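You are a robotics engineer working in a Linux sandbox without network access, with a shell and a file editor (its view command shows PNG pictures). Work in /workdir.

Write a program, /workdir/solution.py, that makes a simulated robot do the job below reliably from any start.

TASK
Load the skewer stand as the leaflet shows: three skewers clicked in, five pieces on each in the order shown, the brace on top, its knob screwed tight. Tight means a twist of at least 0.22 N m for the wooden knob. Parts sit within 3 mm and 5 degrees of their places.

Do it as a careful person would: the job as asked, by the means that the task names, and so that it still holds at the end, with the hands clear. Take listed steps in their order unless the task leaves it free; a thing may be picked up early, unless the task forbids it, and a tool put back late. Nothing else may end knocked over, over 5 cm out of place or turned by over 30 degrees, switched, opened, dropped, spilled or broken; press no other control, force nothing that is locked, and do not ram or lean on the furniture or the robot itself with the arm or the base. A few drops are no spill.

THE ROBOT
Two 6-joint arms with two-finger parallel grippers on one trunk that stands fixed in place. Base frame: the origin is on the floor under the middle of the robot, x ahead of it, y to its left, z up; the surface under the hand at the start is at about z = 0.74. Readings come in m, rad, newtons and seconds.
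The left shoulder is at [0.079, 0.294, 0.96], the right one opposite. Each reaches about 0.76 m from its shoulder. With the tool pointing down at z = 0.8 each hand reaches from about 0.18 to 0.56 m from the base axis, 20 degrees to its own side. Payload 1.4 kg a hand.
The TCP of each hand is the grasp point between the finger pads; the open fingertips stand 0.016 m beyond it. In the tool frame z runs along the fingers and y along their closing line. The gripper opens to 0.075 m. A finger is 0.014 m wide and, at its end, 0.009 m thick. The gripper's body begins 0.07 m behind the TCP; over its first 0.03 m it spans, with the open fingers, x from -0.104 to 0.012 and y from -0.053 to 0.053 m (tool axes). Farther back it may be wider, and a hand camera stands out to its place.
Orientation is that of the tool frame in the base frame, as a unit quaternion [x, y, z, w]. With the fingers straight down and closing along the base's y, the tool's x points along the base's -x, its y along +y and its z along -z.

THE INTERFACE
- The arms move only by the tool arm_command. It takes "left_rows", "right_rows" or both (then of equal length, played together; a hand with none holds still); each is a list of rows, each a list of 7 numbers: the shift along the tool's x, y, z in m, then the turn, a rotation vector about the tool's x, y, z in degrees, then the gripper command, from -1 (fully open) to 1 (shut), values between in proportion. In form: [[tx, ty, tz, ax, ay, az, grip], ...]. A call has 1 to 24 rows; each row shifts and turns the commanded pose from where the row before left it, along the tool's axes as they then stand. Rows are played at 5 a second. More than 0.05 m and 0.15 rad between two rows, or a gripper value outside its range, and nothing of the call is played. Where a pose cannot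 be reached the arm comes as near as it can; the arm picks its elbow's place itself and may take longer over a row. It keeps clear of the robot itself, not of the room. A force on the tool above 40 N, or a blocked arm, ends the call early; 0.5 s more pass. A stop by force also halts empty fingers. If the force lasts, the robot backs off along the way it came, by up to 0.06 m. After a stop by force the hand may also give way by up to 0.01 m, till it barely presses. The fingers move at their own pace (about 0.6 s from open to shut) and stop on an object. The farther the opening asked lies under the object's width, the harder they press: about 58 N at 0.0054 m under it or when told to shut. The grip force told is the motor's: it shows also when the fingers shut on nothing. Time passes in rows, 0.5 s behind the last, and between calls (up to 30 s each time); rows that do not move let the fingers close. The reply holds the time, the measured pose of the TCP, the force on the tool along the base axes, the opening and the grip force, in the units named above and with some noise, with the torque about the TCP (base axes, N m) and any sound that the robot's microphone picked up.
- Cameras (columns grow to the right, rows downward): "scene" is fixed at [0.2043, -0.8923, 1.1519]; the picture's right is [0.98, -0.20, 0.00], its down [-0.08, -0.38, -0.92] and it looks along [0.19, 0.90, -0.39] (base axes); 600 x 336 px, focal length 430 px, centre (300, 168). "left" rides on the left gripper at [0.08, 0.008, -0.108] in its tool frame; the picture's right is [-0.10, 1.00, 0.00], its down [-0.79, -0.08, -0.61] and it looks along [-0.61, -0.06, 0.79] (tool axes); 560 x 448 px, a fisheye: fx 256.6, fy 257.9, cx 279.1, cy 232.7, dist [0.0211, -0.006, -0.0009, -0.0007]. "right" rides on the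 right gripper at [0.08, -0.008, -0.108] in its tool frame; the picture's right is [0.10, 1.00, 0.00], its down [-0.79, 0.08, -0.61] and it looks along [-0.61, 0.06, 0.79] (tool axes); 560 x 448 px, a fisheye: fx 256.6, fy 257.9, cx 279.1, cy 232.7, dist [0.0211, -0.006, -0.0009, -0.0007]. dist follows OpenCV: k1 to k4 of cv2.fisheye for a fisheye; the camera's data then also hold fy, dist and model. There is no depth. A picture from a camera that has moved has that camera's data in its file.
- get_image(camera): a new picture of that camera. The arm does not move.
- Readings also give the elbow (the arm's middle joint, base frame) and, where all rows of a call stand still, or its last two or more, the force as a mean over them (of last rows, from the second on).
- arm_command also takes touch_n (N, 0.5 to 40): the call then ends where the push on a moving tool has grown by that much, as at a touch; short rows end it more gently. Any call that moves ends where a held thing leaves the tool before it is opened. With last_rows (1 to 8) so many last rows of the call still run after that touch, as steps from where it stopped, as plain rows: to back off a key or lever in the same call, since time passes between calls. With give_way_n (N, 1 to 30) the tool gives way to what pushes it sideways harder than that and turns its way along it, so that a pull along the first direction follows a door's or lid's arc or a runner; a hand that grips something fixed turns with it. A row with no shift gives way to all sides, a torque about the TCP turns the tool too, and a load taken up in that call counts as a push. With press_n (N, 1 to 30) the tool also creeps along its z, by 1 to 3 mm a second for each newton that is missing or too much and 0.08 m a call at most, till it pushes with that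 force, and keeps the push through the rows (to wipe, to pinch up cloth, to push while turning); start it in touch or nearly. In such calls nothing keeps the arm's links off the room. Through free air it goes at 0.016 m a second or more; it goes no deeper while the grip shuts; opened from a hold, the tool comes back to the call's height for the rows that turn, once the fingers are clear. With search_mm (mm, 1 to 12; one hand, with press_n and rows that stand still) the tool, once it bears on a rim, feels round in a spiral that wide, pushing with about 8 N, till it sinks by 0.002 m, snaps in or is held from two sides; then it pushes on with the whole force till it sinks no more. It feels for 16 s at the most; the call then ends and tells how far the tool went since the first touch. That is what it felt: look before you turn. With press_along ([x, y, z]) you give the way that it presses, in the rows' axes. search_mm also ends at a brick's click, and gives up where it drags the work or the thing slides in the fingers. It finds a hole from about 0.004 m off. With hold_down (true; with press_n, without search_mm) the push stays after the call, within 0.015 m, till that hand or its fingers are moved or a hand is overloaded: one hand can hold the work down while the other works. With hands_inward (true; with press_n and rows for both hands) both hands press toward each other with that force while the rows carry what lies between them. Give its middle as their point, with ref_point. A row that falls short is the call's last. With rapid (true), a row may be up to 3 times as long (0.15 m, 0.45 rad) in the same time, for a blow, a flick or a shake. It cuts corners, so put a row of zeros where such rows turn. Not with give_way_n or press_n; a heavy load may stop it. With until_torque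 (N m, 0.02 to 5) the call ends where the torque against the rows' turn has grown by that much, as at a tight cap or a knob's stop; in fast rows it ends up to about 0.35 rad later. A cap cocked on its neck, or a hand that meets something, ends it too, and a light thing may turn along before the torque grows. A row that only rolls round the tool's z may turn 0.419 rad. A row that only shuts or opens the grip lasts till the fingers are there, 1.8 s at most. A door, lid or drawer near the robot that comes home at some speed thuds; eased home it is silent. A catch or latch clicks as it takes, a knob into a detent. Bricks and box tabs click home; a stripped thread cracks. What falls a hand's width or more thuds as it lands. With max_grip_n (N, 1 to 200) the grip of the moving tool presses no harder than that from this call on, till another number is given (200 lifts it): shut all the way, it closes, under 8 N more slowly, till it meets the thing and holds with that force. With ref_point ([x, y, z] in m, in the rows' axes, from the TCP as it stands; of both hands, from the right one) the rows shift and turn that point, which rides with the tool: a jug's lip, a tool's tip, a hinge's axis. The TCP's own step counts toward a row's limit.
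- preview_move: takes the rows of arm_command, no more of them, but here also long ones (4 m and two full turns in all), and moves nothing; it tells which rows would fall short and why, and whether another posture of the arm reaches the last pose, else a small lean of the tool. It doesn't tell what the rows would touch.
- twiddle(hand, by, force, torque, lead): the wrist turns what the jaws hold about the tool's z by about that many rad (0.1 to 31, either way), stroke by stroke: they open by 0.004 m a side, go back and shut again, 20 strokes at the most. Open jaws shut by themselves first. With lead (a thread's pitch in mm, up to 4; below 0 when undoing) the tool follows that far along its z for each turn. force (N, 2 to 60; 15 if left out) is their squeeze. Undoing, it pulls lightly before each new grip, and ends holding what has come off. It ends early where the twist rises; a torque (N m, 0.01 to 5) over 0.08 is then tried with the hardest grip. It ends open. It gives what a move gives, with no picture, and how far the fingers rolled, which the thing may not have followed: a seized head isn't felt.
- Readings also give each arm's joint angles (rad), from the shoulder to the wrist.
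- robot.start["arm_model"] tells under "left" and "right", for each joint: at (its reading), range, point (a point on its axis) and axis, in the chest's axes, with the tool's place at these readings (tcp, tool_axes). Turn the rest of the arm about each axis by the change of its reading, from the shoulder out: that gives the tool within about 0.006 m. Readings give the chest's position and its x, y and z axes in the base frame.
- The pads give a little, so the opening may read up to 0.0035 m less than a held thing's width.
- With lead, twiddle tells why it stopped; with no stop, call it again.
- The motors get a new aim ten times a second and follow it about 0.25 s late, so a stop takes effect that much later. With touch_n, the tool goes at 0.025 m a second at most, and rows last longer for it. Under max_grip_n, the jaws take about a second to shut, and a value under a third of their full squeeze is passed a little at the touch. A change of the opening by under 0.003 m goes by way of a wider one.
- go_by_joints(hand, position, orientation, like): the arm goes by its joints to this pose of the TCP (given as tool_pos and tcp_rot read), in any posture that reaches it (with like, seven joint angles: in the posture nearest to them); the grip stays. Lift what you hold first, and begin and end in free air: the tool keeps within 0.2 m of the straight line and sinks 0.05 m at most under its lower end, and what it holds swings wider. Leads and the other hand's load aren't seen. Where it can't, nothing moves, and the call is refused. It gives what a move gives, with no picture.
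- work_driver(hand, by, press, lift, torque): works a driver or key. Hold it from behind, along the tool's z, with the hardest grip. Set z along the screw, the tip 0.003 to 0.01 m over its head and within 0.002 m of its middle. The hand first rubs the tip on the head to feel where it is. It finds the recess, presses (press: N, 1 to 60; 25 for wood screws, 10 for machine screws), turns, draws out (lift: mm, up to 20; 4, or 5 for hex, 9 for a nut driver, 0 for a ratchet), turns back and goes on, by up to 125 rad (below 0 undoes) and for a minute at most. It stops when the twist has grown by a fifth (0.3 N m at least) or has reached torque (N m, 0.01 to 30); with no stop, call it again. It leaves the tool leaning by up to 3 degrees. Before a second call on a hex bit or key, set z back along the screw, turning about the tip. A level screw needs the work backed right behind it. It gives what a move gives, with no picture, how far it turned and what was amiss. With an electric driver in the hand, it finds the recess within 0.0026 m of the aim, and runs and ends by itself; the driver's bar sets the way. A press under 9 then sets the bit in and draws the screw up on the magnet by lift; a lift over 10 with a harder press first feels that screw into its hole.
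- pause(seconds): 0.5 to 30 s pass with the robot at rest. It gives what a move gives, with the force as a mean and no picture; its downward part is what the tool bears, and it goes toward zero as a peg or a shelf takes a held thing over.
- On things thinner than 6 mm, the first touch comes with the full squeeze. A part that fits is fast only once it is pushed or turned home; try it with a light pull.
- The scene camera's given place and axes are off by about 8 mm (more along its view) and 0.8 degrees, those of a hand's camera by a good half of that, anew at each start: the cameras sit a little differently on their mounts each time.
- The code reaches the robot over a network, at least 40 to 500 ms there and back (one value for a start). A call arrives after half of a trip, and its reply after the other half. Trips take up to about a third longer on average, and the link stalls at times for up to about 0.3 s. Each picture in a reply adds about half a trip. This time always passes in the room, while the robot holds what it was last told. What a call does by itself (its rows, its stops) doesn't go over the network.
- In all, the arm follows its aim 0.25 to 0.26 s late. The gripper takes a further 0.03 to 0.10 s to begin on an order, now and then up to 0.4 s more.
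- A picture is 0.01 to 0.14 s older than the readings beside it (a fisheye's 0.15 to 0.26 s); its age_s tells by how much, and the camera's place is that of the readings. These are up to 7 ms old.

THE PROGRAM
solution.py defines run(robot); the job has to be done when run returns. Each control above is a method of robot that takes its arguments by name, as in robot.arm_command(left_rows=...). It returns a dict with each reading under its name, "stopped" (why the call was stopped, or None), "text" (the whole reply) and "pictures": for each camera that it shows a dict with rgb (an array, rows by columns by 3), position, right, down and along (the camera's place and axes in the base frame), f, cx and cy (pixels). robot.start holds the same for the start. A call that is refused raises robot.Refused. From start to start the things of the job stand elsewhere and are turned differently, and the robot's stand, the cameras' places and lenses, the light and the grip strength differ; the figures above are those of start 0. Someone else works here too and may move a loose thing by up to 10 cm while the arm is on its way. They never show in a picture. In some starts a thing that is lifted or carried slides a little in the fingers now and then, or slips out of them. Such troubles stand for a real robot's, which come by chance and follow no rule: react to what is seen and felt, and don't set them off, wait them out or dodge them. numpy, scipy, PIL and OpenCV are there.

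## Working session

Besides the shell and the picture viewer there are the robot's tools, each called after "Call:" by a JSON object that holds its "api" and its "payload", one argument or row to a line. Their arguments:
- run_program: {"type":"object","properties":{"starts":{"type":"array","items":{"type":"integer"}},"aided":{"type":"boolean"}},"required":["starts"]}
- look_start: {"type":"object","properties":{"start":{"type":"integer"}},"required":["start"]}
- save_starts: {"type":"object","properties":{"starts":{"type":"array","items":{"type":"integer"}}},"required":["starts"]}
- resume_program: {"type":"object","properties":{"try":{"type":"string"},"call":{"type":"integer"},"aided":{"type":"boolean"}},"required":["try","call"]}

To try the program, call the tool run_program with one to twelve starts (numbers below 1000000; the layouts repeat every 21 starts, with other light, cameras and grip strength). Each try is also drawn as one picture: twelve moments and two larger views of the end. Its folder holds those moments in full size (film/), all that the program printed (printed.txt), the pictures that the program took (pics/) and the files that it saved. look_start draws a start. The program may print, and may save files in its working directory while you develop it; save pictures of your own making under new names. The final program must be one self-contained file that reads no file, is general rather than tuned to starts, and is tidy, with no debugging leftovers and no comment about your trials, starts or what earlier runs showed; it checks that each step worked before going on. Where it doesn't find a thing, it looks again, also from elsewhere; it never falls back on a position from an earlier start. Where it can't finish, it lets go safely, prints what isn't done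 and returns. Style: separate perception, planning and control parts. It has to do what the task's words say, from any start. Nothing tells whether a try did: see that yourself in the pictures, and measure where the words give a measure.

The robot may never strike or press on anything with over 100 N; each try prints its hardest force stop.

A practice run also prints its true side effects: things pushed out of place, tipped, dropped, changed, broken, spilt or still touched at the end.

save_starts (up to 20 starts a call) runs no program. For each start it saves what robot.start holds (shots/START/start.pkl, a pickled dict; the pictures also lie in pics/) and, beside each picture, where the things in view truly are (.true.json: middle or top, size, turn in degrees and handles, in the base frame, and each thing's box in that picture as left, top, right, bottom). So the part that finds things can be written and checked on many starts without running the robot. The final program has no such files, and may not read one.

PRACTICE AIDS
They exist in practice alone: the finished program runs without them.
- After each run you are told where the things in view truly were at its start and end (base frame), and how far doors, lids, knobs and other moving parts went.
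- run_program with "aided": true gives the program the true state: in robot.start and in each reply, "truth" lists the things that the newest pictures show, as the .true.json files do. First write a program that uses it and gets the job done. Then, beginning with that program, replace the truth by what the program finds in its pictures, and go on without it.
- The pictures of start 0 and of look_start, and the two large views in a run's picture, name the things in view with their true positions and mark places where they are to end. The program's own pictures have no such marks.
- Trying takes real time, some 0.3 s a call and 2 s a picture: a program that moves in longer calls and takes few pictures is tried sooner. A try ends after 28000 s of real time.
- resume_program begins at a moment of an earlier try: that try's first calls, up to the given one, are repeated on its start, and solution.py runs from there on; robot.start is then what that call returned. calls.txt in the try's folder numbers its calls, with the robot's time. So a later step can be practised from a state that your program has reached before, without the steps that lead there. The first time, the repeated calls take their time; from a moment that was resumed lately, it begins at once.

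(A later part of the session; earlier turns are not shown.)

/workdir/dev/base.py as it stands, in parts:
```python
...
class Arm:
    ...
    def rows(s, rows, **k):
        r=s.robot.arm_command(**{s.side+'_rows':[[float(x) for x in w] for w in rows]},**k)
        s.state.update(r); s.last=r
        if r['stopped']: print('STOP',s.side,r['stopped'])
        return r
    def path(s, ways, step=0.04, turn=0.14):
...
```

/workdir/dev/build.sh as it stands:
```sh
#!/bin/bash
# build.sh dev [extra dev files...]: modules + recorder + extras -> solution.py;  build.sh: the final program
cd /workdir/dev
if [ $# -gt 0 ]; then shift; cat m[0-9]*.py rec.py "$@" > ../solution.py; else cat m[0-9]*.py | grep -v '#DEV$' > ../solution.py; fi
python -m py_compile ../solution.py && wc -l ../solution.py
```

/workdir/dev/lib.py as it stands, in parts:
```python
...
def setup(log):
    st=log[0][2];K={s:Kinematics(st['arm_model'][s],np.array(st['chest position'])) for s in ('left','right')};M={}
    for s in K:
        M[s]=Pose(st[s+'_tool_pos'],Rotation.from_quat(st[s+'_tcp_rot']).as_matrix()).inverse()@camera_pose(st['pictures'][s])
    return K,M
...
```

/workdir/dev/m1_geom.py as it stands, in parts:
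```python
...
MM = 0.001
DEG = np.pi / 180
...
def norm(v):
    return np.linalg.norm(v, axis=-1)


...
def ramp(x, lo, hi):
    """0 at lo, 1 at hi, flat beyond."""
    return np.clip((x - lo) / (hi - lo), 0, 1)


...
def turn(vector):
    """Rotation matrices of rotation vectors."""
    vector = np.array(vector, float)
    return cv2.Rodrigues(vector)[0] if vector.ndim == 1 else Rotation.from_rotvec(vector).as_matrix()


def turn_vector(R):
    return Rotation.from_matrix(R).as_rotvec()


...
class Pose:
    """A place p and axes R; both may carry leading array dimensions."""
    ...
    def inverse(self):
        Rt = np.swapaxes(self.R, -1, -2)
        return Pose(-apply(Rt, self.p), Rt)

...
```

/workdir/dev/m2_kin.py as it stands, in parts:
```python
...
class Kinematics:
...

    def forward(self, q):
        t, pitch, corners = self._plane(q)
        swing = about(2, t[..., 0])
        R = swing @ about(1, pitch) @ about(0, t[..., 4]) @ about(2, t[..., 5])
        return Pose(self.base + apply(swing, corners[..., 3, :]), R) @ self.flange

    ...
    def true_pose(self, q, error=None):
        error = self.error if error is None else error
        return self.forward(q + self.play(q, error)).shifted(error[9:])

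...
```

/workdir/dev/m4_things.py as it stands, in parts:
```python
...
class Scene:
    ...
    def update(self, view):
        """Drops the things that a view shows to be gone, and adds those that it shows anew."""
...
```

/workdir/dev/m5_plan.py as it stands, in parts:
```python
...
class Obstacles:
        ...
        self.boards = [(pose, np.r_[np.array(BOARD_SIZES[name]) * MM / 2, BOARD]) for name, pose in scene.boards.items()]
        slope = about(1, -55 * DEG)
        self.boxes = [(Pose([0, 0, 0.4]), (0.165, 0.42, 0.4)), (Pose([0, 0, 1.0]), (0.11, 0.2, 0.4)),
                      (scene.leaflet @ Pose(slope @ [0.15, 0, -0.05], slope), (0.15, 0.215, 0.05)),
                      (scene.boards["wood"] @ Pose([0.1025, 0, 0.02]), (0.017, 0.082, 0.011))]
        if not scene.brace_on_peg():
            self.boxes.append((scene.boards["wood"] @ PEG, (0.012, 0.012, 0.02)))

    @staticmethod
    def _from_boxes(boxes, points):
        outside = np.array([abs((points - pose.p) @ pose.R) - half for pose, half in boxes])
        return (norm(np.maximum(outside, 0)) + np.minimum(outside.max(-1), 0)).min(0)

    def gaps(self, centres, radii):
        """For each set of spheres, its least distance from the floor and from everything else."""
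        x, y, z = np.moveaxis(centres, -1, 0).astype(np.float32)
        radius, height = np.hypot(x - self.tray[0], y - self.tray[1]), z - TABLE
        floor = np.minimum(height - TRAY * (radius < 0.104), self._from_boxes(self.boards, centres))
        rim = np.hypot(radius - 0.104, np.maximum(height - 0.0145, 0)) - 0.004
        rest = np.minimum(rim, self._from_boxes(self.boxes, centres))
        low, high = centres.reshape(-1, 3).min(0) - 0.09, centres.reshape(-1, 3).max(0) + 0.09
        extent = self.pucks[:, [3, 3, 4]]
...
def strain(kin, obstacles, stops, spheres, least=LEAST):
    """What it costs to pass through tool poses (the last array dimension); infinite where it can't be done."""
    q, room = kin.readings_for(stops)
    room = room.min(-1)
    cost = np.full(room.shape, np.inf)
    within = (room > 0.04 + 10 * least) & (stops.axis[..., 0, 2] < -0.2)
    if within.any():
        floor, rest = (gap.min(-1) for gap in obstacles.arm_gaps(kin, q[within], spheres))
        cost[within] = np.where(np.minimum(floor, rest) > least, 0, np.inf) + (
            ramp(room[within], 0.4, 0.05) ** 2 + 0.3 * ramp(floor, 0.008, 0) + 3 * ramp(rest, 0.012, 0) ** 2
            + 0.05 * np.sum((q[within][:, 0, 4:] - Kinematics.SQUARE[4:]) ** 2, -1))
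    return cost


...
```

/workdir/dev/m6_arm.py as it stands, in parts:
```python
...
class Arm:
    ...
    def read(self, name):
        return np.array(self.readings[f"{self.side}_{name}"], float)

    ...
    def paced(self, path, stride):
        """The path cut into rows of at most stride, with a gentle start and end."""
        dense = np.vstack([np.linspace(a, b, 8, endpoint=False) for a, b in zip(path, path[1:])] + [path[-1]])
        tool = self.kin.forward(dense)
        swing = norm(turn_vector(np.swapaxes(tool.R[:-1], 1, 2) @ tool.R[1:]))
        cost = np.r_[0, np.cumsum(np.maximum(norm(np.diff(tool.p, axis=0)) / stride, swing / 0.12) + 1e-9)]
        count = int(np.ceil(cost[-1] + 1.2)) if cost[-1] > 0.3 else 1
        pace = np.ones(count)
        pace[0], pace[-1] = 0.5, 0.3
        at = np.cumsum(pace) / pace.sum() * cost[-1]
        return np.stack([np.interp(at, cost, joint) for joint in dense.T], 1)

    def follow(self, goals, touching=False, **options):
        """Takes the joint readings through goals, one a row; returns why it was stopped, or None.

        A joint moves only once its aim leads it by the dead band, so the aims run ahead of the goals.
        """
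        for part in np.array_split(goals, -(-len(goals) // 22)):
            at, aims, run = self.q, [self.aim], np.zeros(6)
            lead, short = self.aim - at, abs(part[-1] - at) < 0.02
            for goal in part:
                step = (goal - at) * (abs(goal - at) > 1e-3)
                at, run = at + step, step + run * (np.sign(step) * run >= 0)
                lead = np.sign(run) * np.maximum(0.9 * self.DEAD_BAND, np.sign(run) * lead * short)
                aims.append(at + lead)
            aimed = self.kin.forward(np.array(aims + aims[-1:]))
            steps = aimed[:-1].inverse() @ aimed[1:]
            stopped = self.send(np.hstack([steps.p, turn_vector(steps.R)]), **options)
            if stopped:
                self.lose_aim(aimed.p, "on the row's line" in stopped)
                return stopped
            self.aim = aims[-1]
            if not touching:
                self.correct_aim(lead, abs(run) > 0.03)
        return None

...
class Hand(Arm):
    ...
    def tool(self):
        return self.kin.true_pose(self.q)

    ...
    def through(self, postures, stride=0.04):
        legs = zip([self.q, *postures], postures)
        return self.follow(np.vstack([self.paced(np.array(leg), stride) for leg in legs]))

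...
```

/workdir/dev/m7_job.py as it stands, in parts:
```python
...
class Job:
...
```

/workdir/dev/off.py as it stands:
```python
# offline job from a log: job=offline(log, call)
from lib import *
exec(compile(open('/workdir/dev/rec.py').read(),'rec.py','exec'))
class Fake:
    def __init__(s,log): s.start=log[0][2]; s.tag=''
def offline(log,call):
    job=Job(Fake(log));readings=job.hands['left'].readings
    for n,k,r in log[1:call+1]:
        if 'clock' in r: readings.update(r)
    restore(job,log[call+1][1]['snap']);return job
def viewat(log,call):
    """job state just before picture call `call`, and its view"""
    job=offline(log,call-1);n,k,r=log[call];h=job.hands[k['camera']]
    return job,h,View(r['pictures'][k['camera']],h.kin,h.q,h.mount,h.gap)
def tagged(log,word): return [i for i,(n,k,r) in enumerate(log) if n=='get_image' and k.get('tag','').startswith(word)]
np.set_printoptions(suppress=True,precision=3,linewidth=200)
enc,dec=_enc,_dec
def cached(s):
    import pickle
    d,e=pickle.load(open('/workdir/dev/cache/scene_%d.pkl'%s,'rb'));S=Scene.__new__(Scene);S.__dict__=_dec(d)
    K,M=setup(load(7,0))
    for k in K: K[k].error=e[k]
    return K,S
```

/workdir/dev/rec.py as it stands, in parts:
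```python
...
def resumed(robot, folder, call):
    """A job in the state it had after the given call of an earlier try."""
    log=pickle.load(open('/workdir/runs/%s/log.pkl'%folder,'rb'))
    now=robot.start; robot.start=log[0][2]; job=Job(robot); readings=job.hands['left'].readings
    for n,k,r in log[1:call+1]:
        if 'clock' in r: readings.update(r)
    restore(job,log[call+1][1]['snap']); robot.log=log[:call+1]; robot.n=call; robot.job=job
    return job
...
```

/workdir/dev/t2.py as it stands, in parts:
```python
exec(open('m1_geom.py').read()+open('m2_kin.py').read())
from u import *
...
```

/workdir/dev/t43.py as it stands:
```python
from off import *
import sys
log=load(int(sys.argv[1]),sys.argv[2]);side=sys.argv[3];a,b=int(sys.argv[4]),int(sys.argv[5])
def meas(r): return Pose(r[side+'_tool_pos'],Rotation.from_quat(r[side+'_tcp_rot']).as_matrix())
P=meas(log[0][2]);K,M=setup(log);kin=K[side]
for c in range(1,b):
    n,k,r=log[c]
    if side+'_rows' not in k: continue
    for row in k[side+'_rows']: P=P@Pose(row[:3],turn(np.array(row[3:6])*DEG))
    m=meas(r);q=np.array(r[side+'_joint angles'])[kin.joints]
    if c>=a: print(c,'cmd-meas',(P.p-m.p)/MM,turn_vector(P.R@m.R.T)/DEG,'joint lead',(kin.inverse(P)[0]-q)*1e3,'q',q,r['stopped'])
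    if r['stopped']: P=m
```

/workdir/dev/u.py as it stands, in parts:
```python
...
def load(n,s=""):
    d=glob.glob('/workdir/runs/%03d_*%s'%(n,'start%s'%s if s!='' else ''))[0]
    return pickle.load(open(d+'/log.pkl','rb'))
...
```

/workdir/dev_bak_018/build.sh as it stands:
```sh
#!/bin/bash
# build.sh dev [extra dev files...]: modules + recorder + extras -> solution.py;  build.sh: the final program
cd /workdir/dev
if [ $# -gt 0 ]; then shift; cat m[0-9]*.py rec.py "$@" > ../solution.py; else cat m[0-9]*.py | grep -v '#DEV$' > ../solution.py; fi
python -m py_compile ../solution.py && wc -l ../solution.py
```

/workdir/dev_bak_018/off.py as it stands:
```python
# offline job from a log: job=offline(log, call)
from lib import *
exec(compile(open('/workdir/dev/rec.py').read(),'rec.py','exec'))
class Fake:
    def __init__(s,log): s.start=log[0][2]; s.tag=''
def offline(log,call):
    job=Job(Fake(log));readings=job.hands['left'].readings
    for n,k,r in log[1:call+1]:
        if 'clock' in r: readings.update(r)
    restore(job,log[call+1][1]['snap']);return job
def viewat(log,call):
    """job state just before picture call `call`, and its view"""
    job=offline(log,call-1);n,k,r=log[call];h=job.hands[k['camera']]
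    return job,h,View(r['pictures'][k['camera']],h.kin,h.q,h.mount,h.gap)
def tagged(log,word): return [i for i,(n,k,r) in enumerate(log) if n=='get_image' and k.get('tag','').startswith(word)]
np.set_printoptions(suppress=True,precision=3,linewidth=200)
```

Call:
{"api": "resume_program", "payload": {
  "try": "020_start44",
  "call": 152
}}

```text
start 44: the program ran to its end; ended at 264 s after 10 calls; force stops 0; side effects: onion chunk is still touched; picture: runs/022_start44/film.png
truly, at the start (base frame, m): skewer stand middle [0.465, -0.07, 0.831], turned -90.0 degrees; three-armed brace middle [0.414, -0.33, 0.773], turned -90.0 degrees; red onion piece middle [0.539, 0.168, 0.759], turned 172.0 degrees; red onion piece middle [0.675, 0.209, 0.749], turned -91.0 degrees; red onion piece middle [0.354, 0.199, 0.759], turned -78.0 degrees; pork cube middle [0.496, 0.32, 0.759], turned -80.0 degrees; pork cube middle [0.629, -0.029, 0.753], turned -73.0 degrees; pork cube middle [0.302, 0.321, 0.753], turned -137.0 degrees; pickle chunk middle [0.514, 0.365, 0.749], turned -169.0 degrees; pickle chunk middle [0.627, 0.084, 0.755], turned 114.0 degrees; pickle chunk middle [0.444, 0.234, 0.759], turned 174.0 degrees; smoked sausage chunk middle [0.563, 0.075, 0.751], turned 170.0 degrees; smoked sausage chunk middle [0.653, 0.347, 0.751], turned -121.0 degrees; smoked sausage chunk middle [0.515, 0.222, 0.761], turned -173.0 degrees; pineapple chunk middle [0.296, 0.266, 0.75], turned -153.0 degrees; pineapple chunk middle [0.325, 0.029, 0.75], turned -27.0 degrees
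truly, at the end (base frame, m): skewer stand middle [0.465, -0.07, 0.831], turned -90.0 degrees; three-armed brace middle [0.414, -0.33, 0.773], turned -90.0 degrees; red onion piece middle [0.401, -0.07, 0.779], turned 170.0 degrees; red onion piece middle [0.501, -0.017, 0.964], turned -146.0 degrees; red onion piece middle [0.497, -0.126, 0.779], turned -118.0 degrees; pork cube middle [0.496, 0.32, 0.759], turned -80.0 degrees; pork cube middle [0.629, -0.029, 0.753], turned -73.0 degrees; pork cube middle [0.302, 0.321, 0.753], turned -137.0 degrees; pickle chunk middle [0.514, 0.365, 0.749], turned -169.0 degrees; pickle chunk middle [0.627, 0.084, 0.755], turned 114.0 degrees; pickle chunk middle [0.444, 0.234, 0.759], turned 174.0 degrees; smoked sausage chunk middle [0.563, 0.075, 0.751], turned 170.0 degrees; smoked sausage chunk middle [0.653, 0.347, 0.751], turned -121.0 degrees; smoked sausage chunk middle [0.515, 0.222, 0.761], turned -173.0 degrees; pineapple chunk middle [0.296, 0.266, 0.75], turned -153.0 degrees; pineapple chunk middle [0.325, 0.029, 0.75], turned -27.0 degrees
3 miss [  2.41 -27.79  32.88 -20.73   0.89   5.31] None [ 1.5  0.2 -0.3] [-0.04  0.01 -0.02]  254.2
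5 miss [ 3.33  9.51 26.38  3.16  0.94 10.08] None [-0.5  0.6 -1.2] [-0.02  0.01  0.02]  255.5
6 miss [ 0.73  1.47 32.8   2.46  1.57  7.17] None [ 1.7 -0.6 -0.5] [-0.01 -0.02  0.02]  256.6
7 miss [ 0.44  4.7  -1.04  7.57 -3.14  6.87] None [ 1.2 -0.6 -0.3] [0.02 0.   0.02]  257.8
8 miss [1.41 7.31 1.74 7.5  2.87 9.24] None [ 1.7 -1.7 -0.1] [0.01 0.   0.01]  258.9
9 miss [ -0.38  10.38 -15.92  16.29  -2.36   2.31] None [ 1.1 -1.  -0.2] [0.03 0.02 0.01]  260.0
10 miss [-1.5   8.26 -7.28 17.62 -0.35  2.81] None [ 1.5 -1.2  0.1] [0.01 0.05 0.04]  261.1
miss [-1.5   8.26 -7.28 17.62 -0.35  2.81] [ 1.8 -0.6  0.1]
```

```bash
cd /workdir/dev; cat > t44.py <<'E'
from off import *
R=[]
for d in sorted(glob.glob('/workdir/runs/0[12][0-9]*/log.pkl')):
    if d.split('/')[3][:3] not in('018','020'): continue
    log=pickle.load(open(d,'rb'))
    for c,(n,k,r) in enumerate(log):
        if 'follow' in k and len(k['follow'][4])>=6 and 'touch_n' not in k and 'until_torque' not in k and len(k['follow'][4])<=22:
            side,q0,lead0,doubt,G,q1,lead1=k['follow'];V=np.diff(np.vstack([q0,G]),axis=0)
            R.append((d.split('/')[3],c,side,q0,G[-1],(q1-G[-1])*1e3,V[abs(V).argmax(0),range(6)]*1e3,len(G)))
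    del log
M=np.array([r[5] for r in R]);V=np.array([r[6] for r in R]);print(len(R),M.std(0))
for j in range(6):
    print(j,[ '%d:%.0f±%.0f(%d)'%(lo,M[m,j].mean(),M[m,j].std(),m.sum()) for lo,hi in((-200,-90),(-90,-60),(-60,-30),(-30,0),(0,30),(30,60),(60,90),(90,200)) for m in [(V[:,j]>lo)&(V[:,j]<=hi)] if m.sum()])
np.set_printoptions(precision=2)
for r in R:
    if abs(r[5]).max()>28: print(r[:3],r[3][1:4],r[4][1:4],'miss',r[5].round(),'v',r[6].round(),r[7])
E
python t44.py
```

```text
315 [ 5.028  7.88  10.875  7.987  5.291  5.48 ]
0 ['-200:0±6(55)', '-90:-1±6(53)', '-60:-3±5(16)', '-30:-2±3(29)', '0:0±3(27)', '30:0±3(35)', '60:0±6(65)', '90:1±4(35)']
1 ['-200:-5±8(63)', '-90:-1±6(49)', '-60:-2±7(44)', '-30:-4±11(16)', '0:-0±5(35)', '30:-5±6(29)', '60:-7±10(39)', '90:-6±7(40)']
2 ['-200:4±17(43)', '-90:2±7(52)', '-60:-0±11(30)', '-30:2±11(35)', '0:2±8(16)', '30:1±8(29)', '60:3±8(49)', '90:3±12(57)']
3 ['-200:6±9(29)', '-90:3±7(29)', '-60:1±7(35)', '-30:-1±5(19)', '0:-0±7(25)', '30:-2±6(64)', '60:-3±10(59)', '90:-1±6(46)']
4 ['-200:-2±4(4)', '-90:-2±2(7)', '-60:1±4(47)', '-30:0±6(86)', '0:-0±5(132)', '30:-1±7(33)', '60:1±3(5)', '90:-1±0(1)']
5 ['-200:0±5(39)', '-90:2±6(13)', '-60:2±3(43)', '-30:1±6(59)', '0:-0±6(63)', '30:-2±4(49)', '60:-3±4(26)', '90:-5±6(22)']
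('020_start44', 153, 'left') [1.39 0.53 0.66] [0.5  1.51 0.34] miss [-2.  5. 69.  8. -4.  6.] v [  45. -105.  107.  -46.  -48.  -56.] 12
('020_start44', 155, 'left') [0.45 1.66 0.3 ] [ 0.39  2.49 -0.52] miss [ -8. -36.  -5.  12. -11.  -0.] v [ -42.  -11.  173. -174.  -28.  -25.] 6
('020_start44', 576, 'right') [0.81 0.71 1.49] [0.02 1.77 1.31] miss [ -6.  30. -32.  13.  10. -18.] v [-117. -123.  154.  -66.  -24. -155.] 14
('020_start53', 173, 'left') [0.55 1.92 0.06] [0.66 1.06 0.8 ] miss [-38. -52.  85. -66.  -1. -22.] v [  69.   76. -112.   80.   13.   30.] 12
('020_start53', 176, 'left') [-0.02  1.76  1.4 ] [0.46 1.24 1.18] miss [ -5.  10. -38.  19.   1.  -5.] v [   6.  102. -109.  -47.    3.    6.] 6
('020_start56', 273, 'left') [1.03 1.11 0.45] [0.56 1.24 0.74] miss [  4. -26.  35. -23.  21. -13.] v [ 64. -51. -17.  35.  -6. -12.] 17
('020_start56', 430, 'left') [1.09 1.07 1.32] [ 0.25  2.61 -0.62] miss [  3. -24.   4.  37.   3.   9.] v [ -14.  114.  139. -150.   64.  -26.] 19
```

```bash
cd /workdir/dev; cat > x_block.py <<'E'
def main(robot):
    job=resumed(robot,'020_start44',152);h=job.hands['left']
    log=pickle.load(open('/workdir/runs/020_start44/log.pkl','rb'));G=log[153][1]['follow'][4];q0=h.q
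    A=G[0];B=G[9]+[-0.25,0,-0.1,0,0,0]
    def meas(): return Pose(h.read('tool_pos'),Rotation.from_quat(h.read('tcp_rot')).as_matrix())
    for stride in (0.042,0.042,0.03,0.03,0.02,0.042,0.03):
        for goal in (B,A):
            s=h.through([goal],stride);print(stride,'miss',((h.q-goal)*1e3).round(),s,h.read('contact_force'),h.heard,h.readings['clock'])
            if abs(h.q-goal).max()>0.025:
                r=robot.pause(seconds=2);h.readings.update(r);print('   later',((h.q-goal)*1e3).round(),h.read('contact_force'))
E
./build.sh dev x_block.py
```

```text
2153 ../solution.py
```

Call:
{"api": "resume_program", "payload": {
  "try": "020_start44",
  "call": 152
}}

```text
start 44: the program ran to its end; ended at 336 s after 28 calls; force stops 0; side effects: onion chunk is still touched; picture: runs/023_start44/film.png
truly, at the start (base frame, m): skewer stand middle [0.465, -0.07, 0.831], turned -90.0 degrees; three-armed brace middle [0.414, -0.33, 0.773], turned -90.0 degrees; red onion piece middle [0.539, 0.168, 0.759], turned 172.0 degrees; red onion piece middle [0.675, 0.209, 0.749], turned -91.0 degrees; red onion piece middle [0.354, 0.199, 0.759], turned -78.0 degrees; pork cube middle [0.496, 0.32, 0.759], turned -80.0 degrees; pork cube middle [0.629, -0.029, 0.753], turned -73.0 degrees; pork cube middle [0.302, 0.321, 0.753], turned -137.0 degrees; pickle chunk middle [0.514, 0.365, 0.749], turned -169.0 degrees; pickle chunk middle [0.627, 0.084, 0.755], turned 114.0 degrees; pickle chunk middle [0.444, 0.234, 0.759], turned 174.0 degrees; smoked sausage chunk middle [0.563, 0.075, 0.751], turned 170.0 degrees; smoked sausage chunk middle [0.653, 0.347, 0.751], turned -121.0 degrees; smoked sausage chunk middle [0.515, 0.222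, 0.761], turned -173.0 degrees; pineapple chunk middle [0.296, 0.266, 0.75], turned -153.0 degrees; pineapple chunk middle [0.325, 0.029, 0.75], turned -27.0 degrees
truly, at the end (base frame, m): skewer stand middle [0.465, -0.07, 0.831], turned -90.0 degrees; three-armed brace middle [0.414, -0.33, 0.773], turned -90.0 degrees; red onion piece middle [0.401, -0.07, 0.779], turned 170.0 degrees; red onion piece middle [0.679, 0.191, 0.784], turned -90.0 degrees; red onion piece middle [0.497, -0.126, 0.779], turned -118.0 degrees; pork cube middle [0.496, 0.32, 0.759], turned -80.0 degrees; pork cube middle [0.629, -0.029, 0.753], turned -73.0 degrees; pork cube middle [0.302, 0.321, 0.753], turned -137.0 degrees; pickle chunk middle [0.514, 0.365, 0.749], turned -169.0 degrees; pickle chunk middle [0.627, 0.084, 0.755], turned 114.0 degrees; pickle chunk middle [0.444, 0.234, 0.759], turned 174.0 degrees; smoked sausage chunk middle [0.563, 0.075, 0.751], turned 170.0 degrees; smoked sausage chunk middle [0.653, 0.347, 0.751], turned -121.0 degrees; smoked sausage chunk middle [0.515, 0.222, 0.761], turned -173.0 degrees; pineapple chunk middle [0.296, 0.266, 0.75], turned -153.0 degrees; pineapple chunk middle [0.325, 0.029, 0.75], turned -27.0 degrees
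e measured one
0.042 miss [  -1. -126.  118. -115.    9.    3.] stopped in row 9 (left hand): the arm was blocked; the commanded pose is now the measured one [-2.8  1.4 -0.8]  267.3
   later [  -1. -116.  118.  -99.    9.    1.] [-2.5  0.8 -1.7]
0.042 miss [ -0.  62. -60.  68.  -3. -10.] None [ 3.7 -1.6  0. ]  272.7
   later [ -0.  57. -56.  42.  -3. -10.] [ 3.3 -1.4  0.7]
    > 161 stopped in row 12 (left hand): the arm was blocked; the commanded pose is now the measured one
0.03 miss [  7. -41. 135. -73.  24.   6.] stopped in row 12 (left hand): the arm was blocked; the commanded pose is now the measured one [-1.5  0.6 -1.6]  279.0
   later [  7. -43. 125. -73.  23.   6.] [-1.5 -0.4 -2. ]
0.03 miss [   4.  128. -247.  143.   -9.   -0.] None [ 1.9 -0.5 -1. ]  284.6
   later [   4.  132. -254.  134.   -9.   -0.] [ 2.7 -0.1 -2. ]
    > 165 stopped in row 12 (left hand): the arm was blocked; the commanded pose is now the measured one
0.03 miss [   2. -116.  111. -113.   14.    6.] stopped in row 12 (left hand): the arm was blocked; the commanded pose is now the measured one [-2.   0.7 -0.8]  290.9
   later [   2. -104.  118.  -99.   12.    6.] [-2.3  0.4 -1.3]
0.03 miss [  4.  22. -21.  47.  -3.  -3.] None [ 2.6 -1.   0.6]  296.7
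   later [ 2. 18. -8. 35. -3. -3.] [ 0.6 -1.4 -0.7]
0.02 miss [  2.  -8.  67. -41.  12.   1.] None [ 0.4  0.2 -0.8]  303.4
   later [  4. -10.  67. -41.  12.   1.] [-0.6  0.3 -0.3]
0.02 miss [   5.  113. -217.  139.   -3.   -0.] None [ 1.5 -0.5 -1.6]  310.0
   later [   5.  116. -227.  129.   -3.   -0.] [ 1.2 -1.4 -1.3]
    > 173 stopped in row 9 (left hand): the arm was blocked; the commanded pose is now the measured one
0.042 miss [   0. -130.  137. -132.    5.    1.] stopped in row 9 (left hand): the arm was blocked; the commanded pose is now the measured one [-2.3  0.1 -1.2]  315.7
   later [   0. -109.  135. -113.    5.    1.] [-2.5  1.1 -0.7]
0.042 miss [ -0.  52. -41.  61.  -5.  -8.] None [ 1.8 -0.2 -2. ]  321.2
   later [ -2.  50. -42.   7.   2.  -8.] [ 4.6 -1.3  0.1]
0.03 miss [  7. -34.  97. -73.  17.   3.] None [-0.4  0.7 -0.7]  327.0
   later [  7. -34.  85. -73.  17.   3.] [ 0.1  0.6 -1.9]
    > 179 stopped in row 12 (left hand): the arm was blocked; the commanded pose is now the measured one
0.03 miss [   5.  156. -208.  160.   -7.   -7.] stopped in row 12 (left hand): the arm was blocked; the commanded pose is now the measured one [ 1.9 -0.8 -1.5]  333.3
   later [   5.  130. -213.  143.   -7.   -7.] [ 2.7 -0.6 -1.8]
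```

```bash
cd /workdir/dev; python t43.py 23 44 left 150 180 | cut -c1-230; python - <<'E'
import sys;sys.path.insert(0,'/workdir/dev')
from off import *
log=load(23,44)
for c in range(153,170):
    n,k,r=log[c]
    if 'follow' in k: print(c,'lead0',(k['follow'][2]*1e3).round(),'lead1',(k['follow'][6]*1e3).round(),len(k['left_rows']),r['clock'],[l for l in r['text'].splitlines() if not l.startswith(('left_','right','chest','clock','stops','left j'))])
K,M=setup(log);kin=K['left']
for c in range(150,170):
    r=log[c][2]
    if 'left_tool_pos' in r:
        q=np.array(r['left_joint angles'])[kin.joints];T=kin.forward(q);print(c,(T.p-r['left_tool_pos'])/MM,turn_vector(T.R@Rotation.from_quat(r['left_tcp_rot']).as_matrix().T)/DEG)
E
```

```text
150 cmd-meas [ -2.312   3.895 -13.597] [ 0.     1.219 -0.242] joint lead [ -6.63   32.669 -20.327   3.523 -11.382  -7.829] q [0.239 1.419 0.541 0.628 2.053 0.539] None
151 cmd-meas [ -4.312   3.095 -12.997] [-0.366  1.5   -0.09 ] joint lead [ -6.63   29.669 -18.327  15.523 -16.382   0.171] q [0.239 1.422 0.539 0.616 2.058 0.531] None
152 cmd-meas [ 3.891 -0.272 12.937] [-0.458 -1.111  0.141] joint lead [ -1.401 -14.125 -17.737  13.426  -1.185   1.628] q [0.239 1.393 0.529 0.66  2.058 0.531] None
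153 cmd-meas [ 4.156 -4.961 30.706] [-0.898 -2.7   -1.09 ] joint lead [  2.713 -21.816 -58.732  29.704 -10.771 -13.477] q [0.374 0.501 1.407 0.393 1.649 0.056] stopped in row 10 (left hand): the arm was blocked; the commanded pose
155 cmd-meas [ 6.573  5.63  17.699] [-0.356 -3.672  1.355] joint lead [  -8.832 -156.513  270.133 -171.163   16.192   10.943] q [0.264 1.51  0.298 0.824 2.025 0.497] stopped in row 9 (left hand): the arm was blocked; the commanded
157 cmd-meas [  5.71   -6.566 -34.946] [ 2.349  6.531 -1.157] joint lead [   3.194  117.477 -112.855  113.529  -15.855   -6.868] q [0.374 0.36  1.468 0.3   1.655 0.049] stopped in row 9 (left hand): the arm was blocked; the comman
159 cmd-meas [11.993  0.857 20.275] [-0.967 -3.998  1.298] joint lead [ -3.948 -51.097  43.864 -58.496   9.477  15.875] q [0.26  1.405 0.52  0.714 2.032 0.494] None
161 cmd-meas [ 6.991 -6.815 42.128] [-2.189 -5.318 -1.136] joint lead [  3.312 -45.461 -39.193 -17.61  -13.892  -9.067] q [0.382 0.445 1.485 0.342 1.67  0.052] stopped in row 12 (left hand): the arm was blocked; the commanded pose
163 cmd-meas [-0.903  7.287  4.523] [ 0.193 -1.325  1.162] joint lead [  -8.006 -116.722  230.87  -132.394   14.992    6.028] q [0.264 1.471 0.333 0.789 2.026 0.504] None
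165 cmd-meas [ -1.772  -2.633 -28.084] [ 2.277  4.602 -0.973] joint lead [  5.973  60.598 -36.019  63.792  -5.44  -11.341] q [0.377 0.37  1.461 0.302 1.66  0.052] stopped in row 12 (left hand): the arm was blocked; the commanded p
167 cmd-meas [8.227 2.701 6.863] [-0.444 -2.467  1.145] joint lead [ -6.951 -13.202  11.177 -38.554   9.347  10.24 ] q [0.264 1.365 0.559 0.693 2.032 0.501] None
169 cmd-meas [ 1.593 -3.288 25.462] [-1.441 -3.709 -0.678] joint lead [  3.801 -46.221  10.626 -36.48   -7.504  -5.947] q [0.377 0.478 1.417 0.374 1.658 0.047] None
171 cmd-meas [18.295  0.243 34.208] [-1.717 -5.562  1.051] joint lead [ -7.074 -57.692  17.685 -54.651   3.809  12.367] q [0.265 1.456 0.363 0.785 2.032 0.504] None
173 cmd-meas [ 1.802 -5.399 -2.055] [ 0.569  0.772 -0.854] joint lead [  7.105  24.45  -36.811  27.407  -3.001  -7.802] q [0.375 0.356 1.487 0.283 1.651 0.047] stopped in row 9 (left hand): the arm was blocked; the commanded pose 
175 cmd-meas [12.966  0.779 20.001] [-0.833 -4.005  1.238] joint lead [ -4.839 -42.281  30.3   -54.113  12.247  13.507] q [0.26  1.395 0.539 0.707 2.03  0.496] None
177 cmd-meas [ 0.474 -2.986 30.122] [-1.336 -3.877 -0.733] joint lead [  3.734 -49.118  -1.581 -19.781  -4.289  -7.958] q [0.382 0.452 1.447 0.342 1.663 0.049] None
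179 cmd-meas [32.068 -3.32  67.161] [-2.476 -9.481  1.376] joint lead [  -5.83  -115.703   29.298  -77.13    10.088   17.839] q [0.265 1.499 0.372 0.806 2.028 0.497] stopped in row 12 (left hand): the arm was blocked; the commande
153 lead0 [  0. -11. -20.   7.   0.   0.] lead1 [0. 0. 0. 0. 0. 0.] 10 255.7 ['stopped in row 10 (left hand): the arm was blocked; the commanded pose is now the measured one']
155 lead0 [0. 0. 9. 0. 1. 0.] lead1 [0. 0. 0. 0. 0. 0.] 9 261.4 ['stopped in row 9 (left hand): the arm was blocked; the commanded pose is now the measured one']
157 lead0 [ 0. -1. 17.  0.  0.  0.] lead1 [0. 0. 0. 0. 0. 0.] 9 267.3 ['stopped in row 9 (left hand): the arm was blocked; the commanded pose is now the measured one']
159 lead0 [  0. -10.   0. -16.   0.   2.] lead1 [ -4.  10. -10.   6.   7.   7.] 10 272.7 []
161 lead0 [ -4.  15. -14.  32.   7.   7.] lead1 [0. 0. 0. 0. 0. 0.] 12 279.0 ['stopped in row 12 (left hand): the arm was blocked; the commanded pose is now the measured one']
163 lead0 [ 0.  2. 10.  0.  1.  0.] lead1 [ -5.  10. -10.   6.   8.   5.] 11 284.6 []
165 lead0 [-5.  6. -3. 15.  8.  5.] lead1 [0. 0. 0. 0. 0. 0.] 12 290.9 ['stopped in row 12 (left hand): the arm was blocked; the commanded pose is now the measured one']
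167 lead0 [  0. -12.  -7. -14.   2.   0.] lead1 [-5.  9. -9.  6.  7.  6.] 12 296.7 []
169 lead0 [ -3.  13. -22.  18.   7.   6.] lead1 [ 3. -6. 10. -6. -8. -6.] 16 303.4 []
150 [ 0.044  0.69  -0.057] [0.08  0.054 0.058]
151 [0.317 0.423 0.778] [ 0.057 -0.18   0.014]
152 [-0.196  0.07  -0.373] [-0.1   -0.066  0.029]
153 [-0.195 -0.355 -0.065] [-0.024  0.026  0.036]
154 [-0.444 -0.321 -0.459] [-0.058  0.156  0.039]
155 [ 0.059 -0.549 -0.249] [ 0.066 -0.085 -0.111]
156 [-0.25  -0.465  0.026] [ 0.13  -0.065 -0.024]
157 [-0.064  0.103 -0.956] [ 0.044  0.131 -0.005]
158 [-0.327  0.089 -0.352] [ 0.03   0.133 -0.189]
159 [-0.463  0.65  -0.769] [0.051 0.051 0.095]
160 [-0.279  0.564  0.066] [0.009 0.11  0.034]
161 [-0.203  0.086 -0.759] [ 0.05   0.045 -0.001]
162 [-0.295  0.041  0.137] [-0.053  0.016  0.006]
163 [ 0.188 -0.398  0.519] [-0.045 -0.02  -0.013]
164 [ 0.308 -0.306  0.802] [-0.078 -0.134 -0.037]
165 [ 0.204  0.531 -0.423] [ 0.05  -0.02  -0.003]
166 [-0.246  0.323 -0.622] [-0.019  0.049  0.042]
167 [-0.715 -0.512 -1.005] [0.044 0.081 0.02 ]
168 [0.268 0.152 0.524] [-0.001 -0.085  0.135]
169 [ 0.077  0.624 -0.491] [0.075 0.102 0.086]
```

```bash
cd /workdir/dev; cat > x_block.py <<'E'
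def main(robot):
    job=Job(robot);h=job.hands['left']
    def meas(): return Pose(h.read('tool_pos'),Rotation.from_quat(h.read('tcp_rot')).as_matrix())
    S={'P':meas(),'n':1}
    def report(name):
        for n,k,r in robot.log[S['n']:]:
            for row in k.get('left_rows',[]): S['P']=S['P']@Pose(row[:3],turn(np.array(row[3:6])*DEG))
        S['n']=len(robot.log)
        print(name,'lead',((h.kin.inverse(S['P'])[0]-h.q)*1e3).round(),'q',h.q[1:4],'F',h.read('contact_force'),h.readings['clock'],bool(h.readings['stopped']))
        if h.readings['stopped']: S['P']=meas()
    B=np.array([0.05,0.486,1.35,0.415,1.646,0.046])
    h.through([B]);report('B')
    for A in ([-0.05,0.9,0.9,0.646,2.035,0.5],[-0.05,1.0,0.58,0.646,2.035,0.5],[-0.05,1.27,0.58,0.646,2.035,0.5]):
        for stride in (0.02,0.042):
            for name,goal in (('A',np.array(A)),('B',B)):
                h.through([goal],stride);report(name+' %.3f'%stride)
                h.readings.update(robot.pause(seconds=1.5));report('    later')
E
./build.sh dev x_block.py
```

```text
2160 ../solution.py
```

Call:
{"api": "run_program", "payload": {
  "starts": [44],
  "aided": true
}}

```text
start 44: the program ran to its end; ended at 63 s after 25 calls; force stops 0; side effects: none; picture: runs/024_start44/film.png
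truly, at the start (base frame, m): skewer stand middle [0.465, -0.07, 0.831], turned -90.0 degrees; three-armed brace middle [0.414, -0.33, 0.773], turned -90.0 degrees; red onion piece middle [0.539, 0.168, 0.759], turned 172.0 degrees; red onion piece middle [0.675, 0.209, 0.749], turned -91.0 degrees; red onion piece middle [0.354, 0.199, 0.759], turned -78.0 degrees; pork cube middle [0.496, 0.32, 0.759], turned -80.0 degrees; pork cube middle [0.629, -0.029, 0.753], turned -73.0 degrees; pork cube middle [0.302, 0.321, 0.753], turned -137.0 degrees; pickle chunk middle [0.514, 0.365, 0.749], turned -169.0 degrees; pickle chunk middle [0.627, 0.084, 0.755], turned 114.0 degrees; pickle chunk middle [0.444, 0.234, 0.759], turned 174.0 degrees; smoked sausage chunk middle [0.563, 0.075, 0.751], turned 170.0 degrees; smoked sausage chunk middle [0.653, 0.347, 0.751], turned -121.0 degrees; smoked sausage chunk middle [0.515, 0.222, 0.761], turned -173.0 degrees; pineapple chunk middle [0.296, 0.266, 0.75], turned -153.0 degrees; pineapple chunk middle [0.325, 0.029, 0.75], turned -27.0 degrees
truly, at the end (base frame, m): skewer stand middle [0.465, -0.07, 0.831], turned -90.0 degrees; three-armed brace middle [0.414, -0.33, 0.773], turned -90.0 degrees; red onion piece middle [0.539, 0.168, 0.759], turned 172.0 degrees; red onion piece middle [0.675, 0.209, 0.749], turned -91.0 degrees; red onion piece middle [0.354, 0.199, 0.759], turned -78.0 degrees; pork cube middle [0.496, 0.32, 0.759], turned -80.0 degrees; pork cube middle [0.629, -0.029, 0.753], turned -73.0 degrees; pork cube middle [0.302, 0.321, 0.753], turned -137.0 degrees; pickle chunk middle [0.514, 0.365, 0.749], turned -169.0 degrees; pickle chunk middle [0.627, 0.084, 0.755], turned 114.0 degrees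; pickle chunk middle [0.444, 0.234, 0.759], turned 174.0 degrees; smoked sausage chunk middle [0.563, 0.075, 0.751], turned 170.0 degrees; smoked sausage chunk middle [0.653, 0.347, 0.751], turned -121.0 degrees; smoked sausage chunk middle [0.515, 0.222, 0.761], turned -173.0 degrees; pineapple chunk middle [0.296, 0.266, 0.75], turned -153.0 degrees; pineapple chunk middle [0.325, 0.029, 0.75], turned -27.0 degrees
42] F [-1.4  0.1  0.2] 2.6 False
A 0.020 lead [ -5.  23. -22.  11.  11.  15.] q [0.89 0.9  0.64] F [-1.4  0.4 -0.3] 5.4 False
    later lead [ -3.  21. -22.  11.  11.  15.] q [0.89 0.9  0.64] F [-1.9  0.1  0.8] 7.6 False
B 0.020 lead [  4. -16.   6.  -1. -11. -11.] q [0.5  1.35 0.41] F [ 0.9 -0.2  0.9] 10.1 False
    later lead [  4. -14.   4.  -1. -11. -11.] q [0.5  1.35 0.41] F [ 1.7  0.5 -0.3] 12.3 False
A 0.042 lead [ -5.  22. -14.   8.   6.   9.] q [0.89 0.9  0.65] F [-2.7  0.5 -0.7] 14.8 False
    later lead [ -3.  22. -14.   8.   6.   9.] q [0.89 0.9  0.65] F [-1.3  0.2  0.4] 17.0 False
B 0.042 lead [  7. -18.  10.  -8.  -5.  -8.] q [0.5  1.35 0.42] F [ 1.9 -0.2  0.5] 19.4 False
    later lead [  7. -18.   8.  -8.  -5.  -8.] q [0.5  1.35 0.42] F [ 1.6 -0.9  0.7] 21.6 False
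A 0.020 lead [ -3. -29.  33. -44.   8.   6.] q [1.03 0.53 0.7 ] F [ 1.7 -0.3  0.4] 24.3 False
    later lead [ -3. -29.  30. -28.   7.   6.] q [1.03 0.53 0.68] F [2.6 0.6 0.7] 26.5 False
B 0.020 lead [  5. -14. -27.   0.  -8. -10.] q [0.46 1.42 0.36] F [-1.6  0.5 -1.9] 29.2 False
    later lead [  5. -14. -17.   0.  -8. -10.] q [0.46 1.41 0.36] F [-0.9 -0.6 -0.4] 31.4 False
    > 14 stopped in row 8 (left hand): the arm was blocked; the commanded pose is now the measured one
A 0.042 lead [ -6. -59.  54. -77.  15.  13.] q [1.14 0.32 0.82] F [ 0.8  0.  -0.5] 34.2 True
    later lead [ -0.  27. -51.  43.  -0.   0.] q [1.15 0.29 0.82] F [ 1.8  0.4 -0.1] 36.4 False
B 0.042 lead [  4.  49. -44.  77. -14.  -8.] q [0.43 1.4  0.34] F [-2.3  0.7 -2.1] 39.0 False
    later lead [  4.  49. -54.  66. -14.  -6.] q [0.43 1.41 0.35] F [-3.8 -0.4 -0.8] 41.1 False
A 0.020 lead [ -5.  -3.  91. -22.   7.   5.] q [1.28 0.56 0.68] F [ 1.4 -0.5  0.4] 44.8 False
    later lead [ -5.  -3.  82. -22.   7.   5.] q [1.28 0.57 0.68] F [1.  0.3 1. ] 47.1 False
B 0.020 lead [  3.  12. -49.  40. -12.  -9.] q [0.5 1.4 0.4] F [-1.3  0.3 -1.5] 50.6 False
    later lead [  3.  14. -41.  40. -12.  -8.] q [0.5  1.39 0.4 ] F [-0.9 -0.4 -1.5] 52.8 False
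    > 22 stopped in row 8 (left hand): the arm was blocked; the commanded pose is now the measured one
A 0.042 lead [ -4. -97. 114. -70.  11.   9.] q [1.45 0.29 0.82] F [ 1.3  0.9 -0.7] 55.7 True
    later lead [ 1. -6. 30. -4. -2. -2.] q [1.44 0.29 0.81] F [ 0.8 -0.4 -1. ] 57.9 False
B 0.042 lead [  2.  73. -63.  72. -21.  -8.] q [0.4  1.42 0.34] F [-2.6  0.  -1.9] 60.4 False
    later lead [  0.  62. -63.  58. -21.  -6.] q [0.41 1.42 0.35] F [-2.1  0.9 -1.4] 62.7 False
```

```bash
cd /workdir; cat runs/024_start44/printed.txt | cut -c1-160
```

```text
B lead [ -4.  16. -15.  -7.   9.  -8.] q [0.48 1.35 0.42] F [-1.4  0.1  0.2] 2.6 False
A 0.020 lead [ -5.  23. -22.  11.  11.  15.] q [0.89 0.9  0.64] F [-1.4  0.4 -0.3] 5.4 False
    later lead [ -3.  21. -22.  11.  11.  15.] q [0.89 0.9  0.64] F [-1.9  0.1  0.8] 7.6 False
B 0.020 lead [  4. -16.   6.  -1. -11. -11.] q [0.5  1.35 0.41] F [ 0.9 -0.2  0.9] 10.1 False
    later lead [  4. -14.   4.  -1. -11. -11.] q [0.5  1.35 0.41] F [ 1.7  0.5 -0.3] 12.3 False
A 0.042 lead [ -5.  22. -14.   8.   6.   9.] q [0.89 0.9  0.65] F [-2.7  0.5 -0.7] 14.8 False
    later lead [ -3.  22. -14.   8.   6.   9.] q [0.89 0.9  0.65] F [-1.3  0.2  0.4] 17.0 False
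B 0.042 lead [  7. -18.  10.  -8.  -5.  -8.] q [0.5  1.35 0.42] F [ 1.9 -0.2  0.5] 19.4 False
    later lead [  7. -18.   8.  -8.  -5.  -8.] q [0.5  1.35 0.42] F [ 1.6 -0.9  0.7] 21.6 False
A 0.020 lead [ -3. -29.  33. -44.   8.   6.] q [1.03 0.53 0.7 ] F [ 1.7 -0.3  0.4] 24.3 False
    later lead [ -3. -29.  30. -28.   7.   6.] q [1.03 0.53 0.68] F [2.6 0.6 0.7] 26.5 False
B 0.020 lead [  5. -14. -27.   0.  -8. -10.] q [0.46 1.42 0.36] F [-1.6  0.5 -1.9] 29.2 False
    later lead [  5. -14. -17.   0.  -8. -10.] q [0.46 1.41 0.36] F [-0.9 -0.6 -0.4] 31.4 False
    > 14 stopped in row 8 (left hand): the arm was blocked; the commanded pose is now the measured one
A 0.042 lead [ -6. -59.  54. -77.  15.  13.] q [1.14 0.32 0.82] F [ 0.8  0.  -0.5] 34.2 True
    later lead [ -0.  27. -51.  43.  -0.   0.] q [1.15 0.29 0.82] F [ 1.8  0.4 -0.1] 36.4 False
B 0.042 lead [  4.  49. -44.  77. -14.  -8.] q [0.43 1.4  0.34] F [-2.3  0.7 -2.1] 39.0 False
    later lead [  4.  49. -54.  66. -14.  -6.] q [0.43 1.41 0.35] F [-3.8 -0.4 -0.8] 41.1 False
A 0.020 lead [ -5.  -3.  91. -22.   7.   5.] q [1.28 0.56 0.68] F [ 1.4 -0.5  0.4] 44.8 False
    later lead [ -5.  -3.  82. -22.   7.   5.] q [1.28 0.57 0.68] F [1.  0.3 1. ] 47.1 False
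B 0.020 lead [  3.  12. -49.  40. -12.  -9.] q [0.5 1.4 0.4] F [-1.3  0.3 -1.5] 50.6 False
    later lead [  3.  14. -41.  40. -12.  -8.] q [0.5  1.39 0.4 ] F [-0.9 -0.4 -1.5] 52.8 False
    > 22 stopped in row 8 (left hand): the arm was blocked; the commanded pose is now the measured one
A 0.042 lead [ -4. -97. 114. -70.  11.   9.] q [1.45 0.29 0.82] F [ 1.3  0.9 -0.7] 55.7 True
    later lead [ 1. -6. 30. -4. -2. -2.] q [1.44 0.29 0.81] F [ 0.8 -0.4 -1. ] 57.9 False
B 0.042 lead [  2.  73. -63.  72. -21.  -8.] q [0.4  1.42 0.34] F [-2.6  0.  -1.9] 60.4 False
    later lead [  0.  62. -63.  58. -21.  -6.] q [0.41 1.42 0.35] F [-2.1  0.9 -1.4] 62.7 False
```

```bash
cd /workdir/dev; python - <<'E'
s=open('m2_kin.py').read()
s=s.replace('''    def forward(self, q):''','''    @staticmethod
    def stretch(q):
        """From 0 for a well bent elbow to 1 for one so straight that the arm no longer follows its commands closely."""
        return ramp(q[..., 2], 0.95, 0.55)

    def forward(self, q):''')
open('m2_kin.py','w').write(s)
s=open('m6_arm.py').read()
s=s.replace('''        cost = np.r_[0, np.cumsum(np.maximum(norm(np.diff(tool.p, axis=0)) / stride, swing / 0.12) + 1e-9)]
''','''        bend = abs(np.diff(dense[:, 2])) / np.interp(self.kin.stretch(dense[1:]), [0, 0.25, 1], [0.16, 0.07, 0.025])
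        cost = np.r_[0, np.cumsum(np.max([norm(np.diff(tool.p, axis=0)) / stride, swing / 0.12, bend], 0) + 1e-9)]
''')
s=s.replace('''        for part in np.array_split(goals, -(-len(goals) // 22)):
''','''        effort = np.cumsum(np.where(self.kin.stretch(goals) > 0.25, 3.5, 1))
        calls = np.ceil(effort[-1] / 21)
        for part in np.split(goals, np.searchsorted(effort, np.arange(1, calls) * effort[-1] / calls)):
''')
s=s.replace('''        A joint moves only once its aim leads it by the dead band, so the aims run ahead of the goals.
''','''        A joint moves only once its aim leads it by the dead band, so the aims run ahead of the goals.
        A stretched arm strays, so it is checked after fewer rows.
''')
s=s.replace("np.linspace(a, b, 8, endpoint=False)","np.linspace(a, b, 20, endpoint=False)")
open('m6_arm.py','w').write(s)
s=open('m5_plan.py').read()
s=s.replace('''            ramp(room[within], 0.4, 0.05) ** 2 + 0.3''','''            ramp(room[within], 0.4, 0.05) ** 2 + 1.5 * kin.stretch(q[within]).max(-1) ** 2 + 0.3''')
s=s.replace(''' + 0.3 * ramp(floor, 0.008, 0) + 3 * ramp(rest, 0.012, 0) ** 2
            + 0.05''','''
            + 0.3 * ramp(floor, 0.008, 0) + 3 * ramp(rest, 0.012, 0) ** 2
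            + 0.05''')
open('m5_plan.py','w').write(s)
s=open('x_block.py').read()
s=s.replace("for A in ([-0.05,0.9,0.9,0.646,2.035,0.5],","for A in ([-0.05,0.9,0.75,0.646,2.035,0.5],").replace("(0.02,0.042)","(0.042,0.042)").replace("h.through([goal],stride);report(name+' %.3f'%stride)","h.through([goal],stride);report(name+' miss %s %s'%(((h.q-goal)*1e3).round()[1:4],((h.tool.p-h.kin.true_pose(goal).p)/MM).round()))").replace("                h.readings.update(robot.pause(seconds=1.5));report('    later')\n","")
open('x_block.py','w').write(s)
E
./build.sh dev x_block.py
```

```text
2169 ../solution.py
```

Call:
{"api": "run_program", "payload": {
  "starts": [44],
  "aided": true
}}

```text
start 44: the program ran to its end; ended at 45 s after 20 calls; force stops 0; side effects: none; picture: runs/025_start44/film.png
truly, at the start (base frame, m): skewer stand middle [0.465, -0.07, 0.831], turned -90.0 degrees; three-armed brace middle [0.414, -0.33, 0.773], turned -90.0 degrees; red onion piece middle [0.539, 0.168, 0.759], turned 172.0 degrees; red onion piece middle [0.675, 0.209, 0.749], turned -91.0 degrees; red onion piece middle [0.354, 0.199, 0.759], turned -78.0 degrees; pork cube middle [0.496, 0.32, 0.759], turned -80.0 degrees; pork cube middle [0.629, -0.029, 0.753], turned -73.0 degrees; pork cube middle [0.302, 0.321, 0.753], turned -137.0 degrees; pickle chunk middle [0.514, 0.365, 0.749], turned -169.0 degrees; pickle chunk middle [0.627, 0.084, 0.755], turned 114.0 degrees; pickle chunk middle [0.444, 0.234, 0.759], turned 174.0 degrees; smoked sausage chunk middle [0.563, 0.075, 0.751], turned 170.0 degrees; smoked sausage chunk middle [0.653, 0.347, 0.751], turned -121.0 degrees; smoked sausage chunk middle [0.515, 0.222, 0.761],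 turned -173.0 degrees; pineapple chunk middle [0.296, 0.266, 0.75], turned -153.0 degrees; pineapple chunk middle [0.325, 0.029, 0.75], turned -27.0 degrees
truly, at the end (base frame, m): skewer stand middle [0.465, -0.07, 0.831], turned -90.0 degrees; three-armed brace middle [0.414, -0.33, 0.773], turned -90.0 degrees; red onion piece middle [0.539, 0.168, 0.759], turned 172.0 degrees; red onion piece middle [0.675, 0.209, 0.749], turned -91.0 degrees; red onion piece middle [0.354, 0.199, 0.759], turned -78.0 degrees; pork cube middle [0.496, 0.32, 0.759], turned -80.0 degrees; pork cube middle [0.629, -0.029, 0.753], turned -73.0 degrees; pork cube middle [0.302, 0.321, 0.753], turned -137.0 degrees; pickle chunk middle [0.514, 0.365, 0.749], turned -169.0 degrees; pickle chunk middle [0.627, 0.084, 0.755], turned 114.0 degrees; pickle chunk middle [0.444, 0.234, 0.759], turned 174.0 degrees; smoked sausage chunk middle [0.563, 0.075, 0.751], turned 170.0 degrees; smoked sausage chunk middle [0.653, 0.347, 0.751], turned -121.0 degrees; smoked sausage chunk middle [0.515, 0.222, 0.761], turned -173.0 degrees; pineapple chunk middle [0.296, 0.266, 0.75], turned -153.0 degrees; pineapple chunk middle [0.325, 0.029, 0.75], turned -27.0 degrees
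B lead [ -4.  14. -13. -12.   7.  -6.] q [0.48 1.35 0.42] F [-0.7  0.1  0.5] 2.7 False
A miss [  2. -48.  15.] [ 4.  0. 15.] lead [-3. 13. 28. -7. 12.  9.] q [0.9  0.7  0.66] F [0.8 0.5 0.6] 5.2 False
B miss [17. 22. -7.] [ -2.  -0. -17.] lead [  4. -12.   1.   2.  -9.  -8.] q [0.5  1.37 0.41] F [-1.2 -0.4 -0.5] 7.9 False
A miss [ -3. -26.   7.] [ 2. -1. 11.] lead [-5. 17. -2. 10.  7.  7.] q [0.9  0.72 0.65] F [ 0.4 -0.7  0.4] 10.4 False
B miss [17.  1. 13.] [ -2.  -1. -12.] lead [  4. -19.   7.  -5.  -6.  -8.] q [0.5  1.35 0.43] F [1.6 0.5 0.4] 12.9 False
A miss [-23.  52. -14.] [-4. -2. -5.] lead [ -6.  23. -10.   1.  13.   6.] q [0.98 0.63 0.63] F [ 0.6 -0.4  0.3] 17.1 False
B miss [ 15.  51. -19.] [ -6.   1. -26.] lead [  5. -14. -37.   2.  -7. -10.] q [0.5 1.4 0.4] F [-0.9  0.  -1.3] 20.1 False
A miss [-2. 19. -7.] [-1. -2. -5.] lead [ -7.  11. -11.   3.   6.   7.] q [1.   0.6  0.64] F [ 1.9  0.  -1. ] 24.3 False
B miss [-6. 13.  9.] [-4.  0. -4.] lead [  6. -21. -14. -10.  -3. -10.] q [0.48 1.36 0.42] F [-0.7  0.4 -1.4] 28.2 False
A miss [ 36. -55.  31.] [ 1. -2. -6.] lead [ -7. -13.  60. -38.   7.   8.] q [1.31 0.53 0.68] F [2.7 0.1 1. ] 32.6 False
B miss [-13.  20. -17.] [-1.  0.  1.] lead [  4. -22. -19.   8. -13. -12.] q [0.47 1.37 0.4 ] F [-1.3  0.5 -1.7] 37.0 False
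A miss [ 2. -1. -4.] [ 1. -4. -1.] lead [ -7.   1.  30. -16.  11.   9.] q [1.27 0.58 0.64] F [ 1.9 -0.3  1.4] 41.2 False
B miss [-22.  67. -48.] [-5. -1. -8.] lead [  5. -18. -32.   5.  -7.  -9.] q [0.46 1.42 0.37] F [ 0.3 -0.2 -1.5] 45.4 False
```

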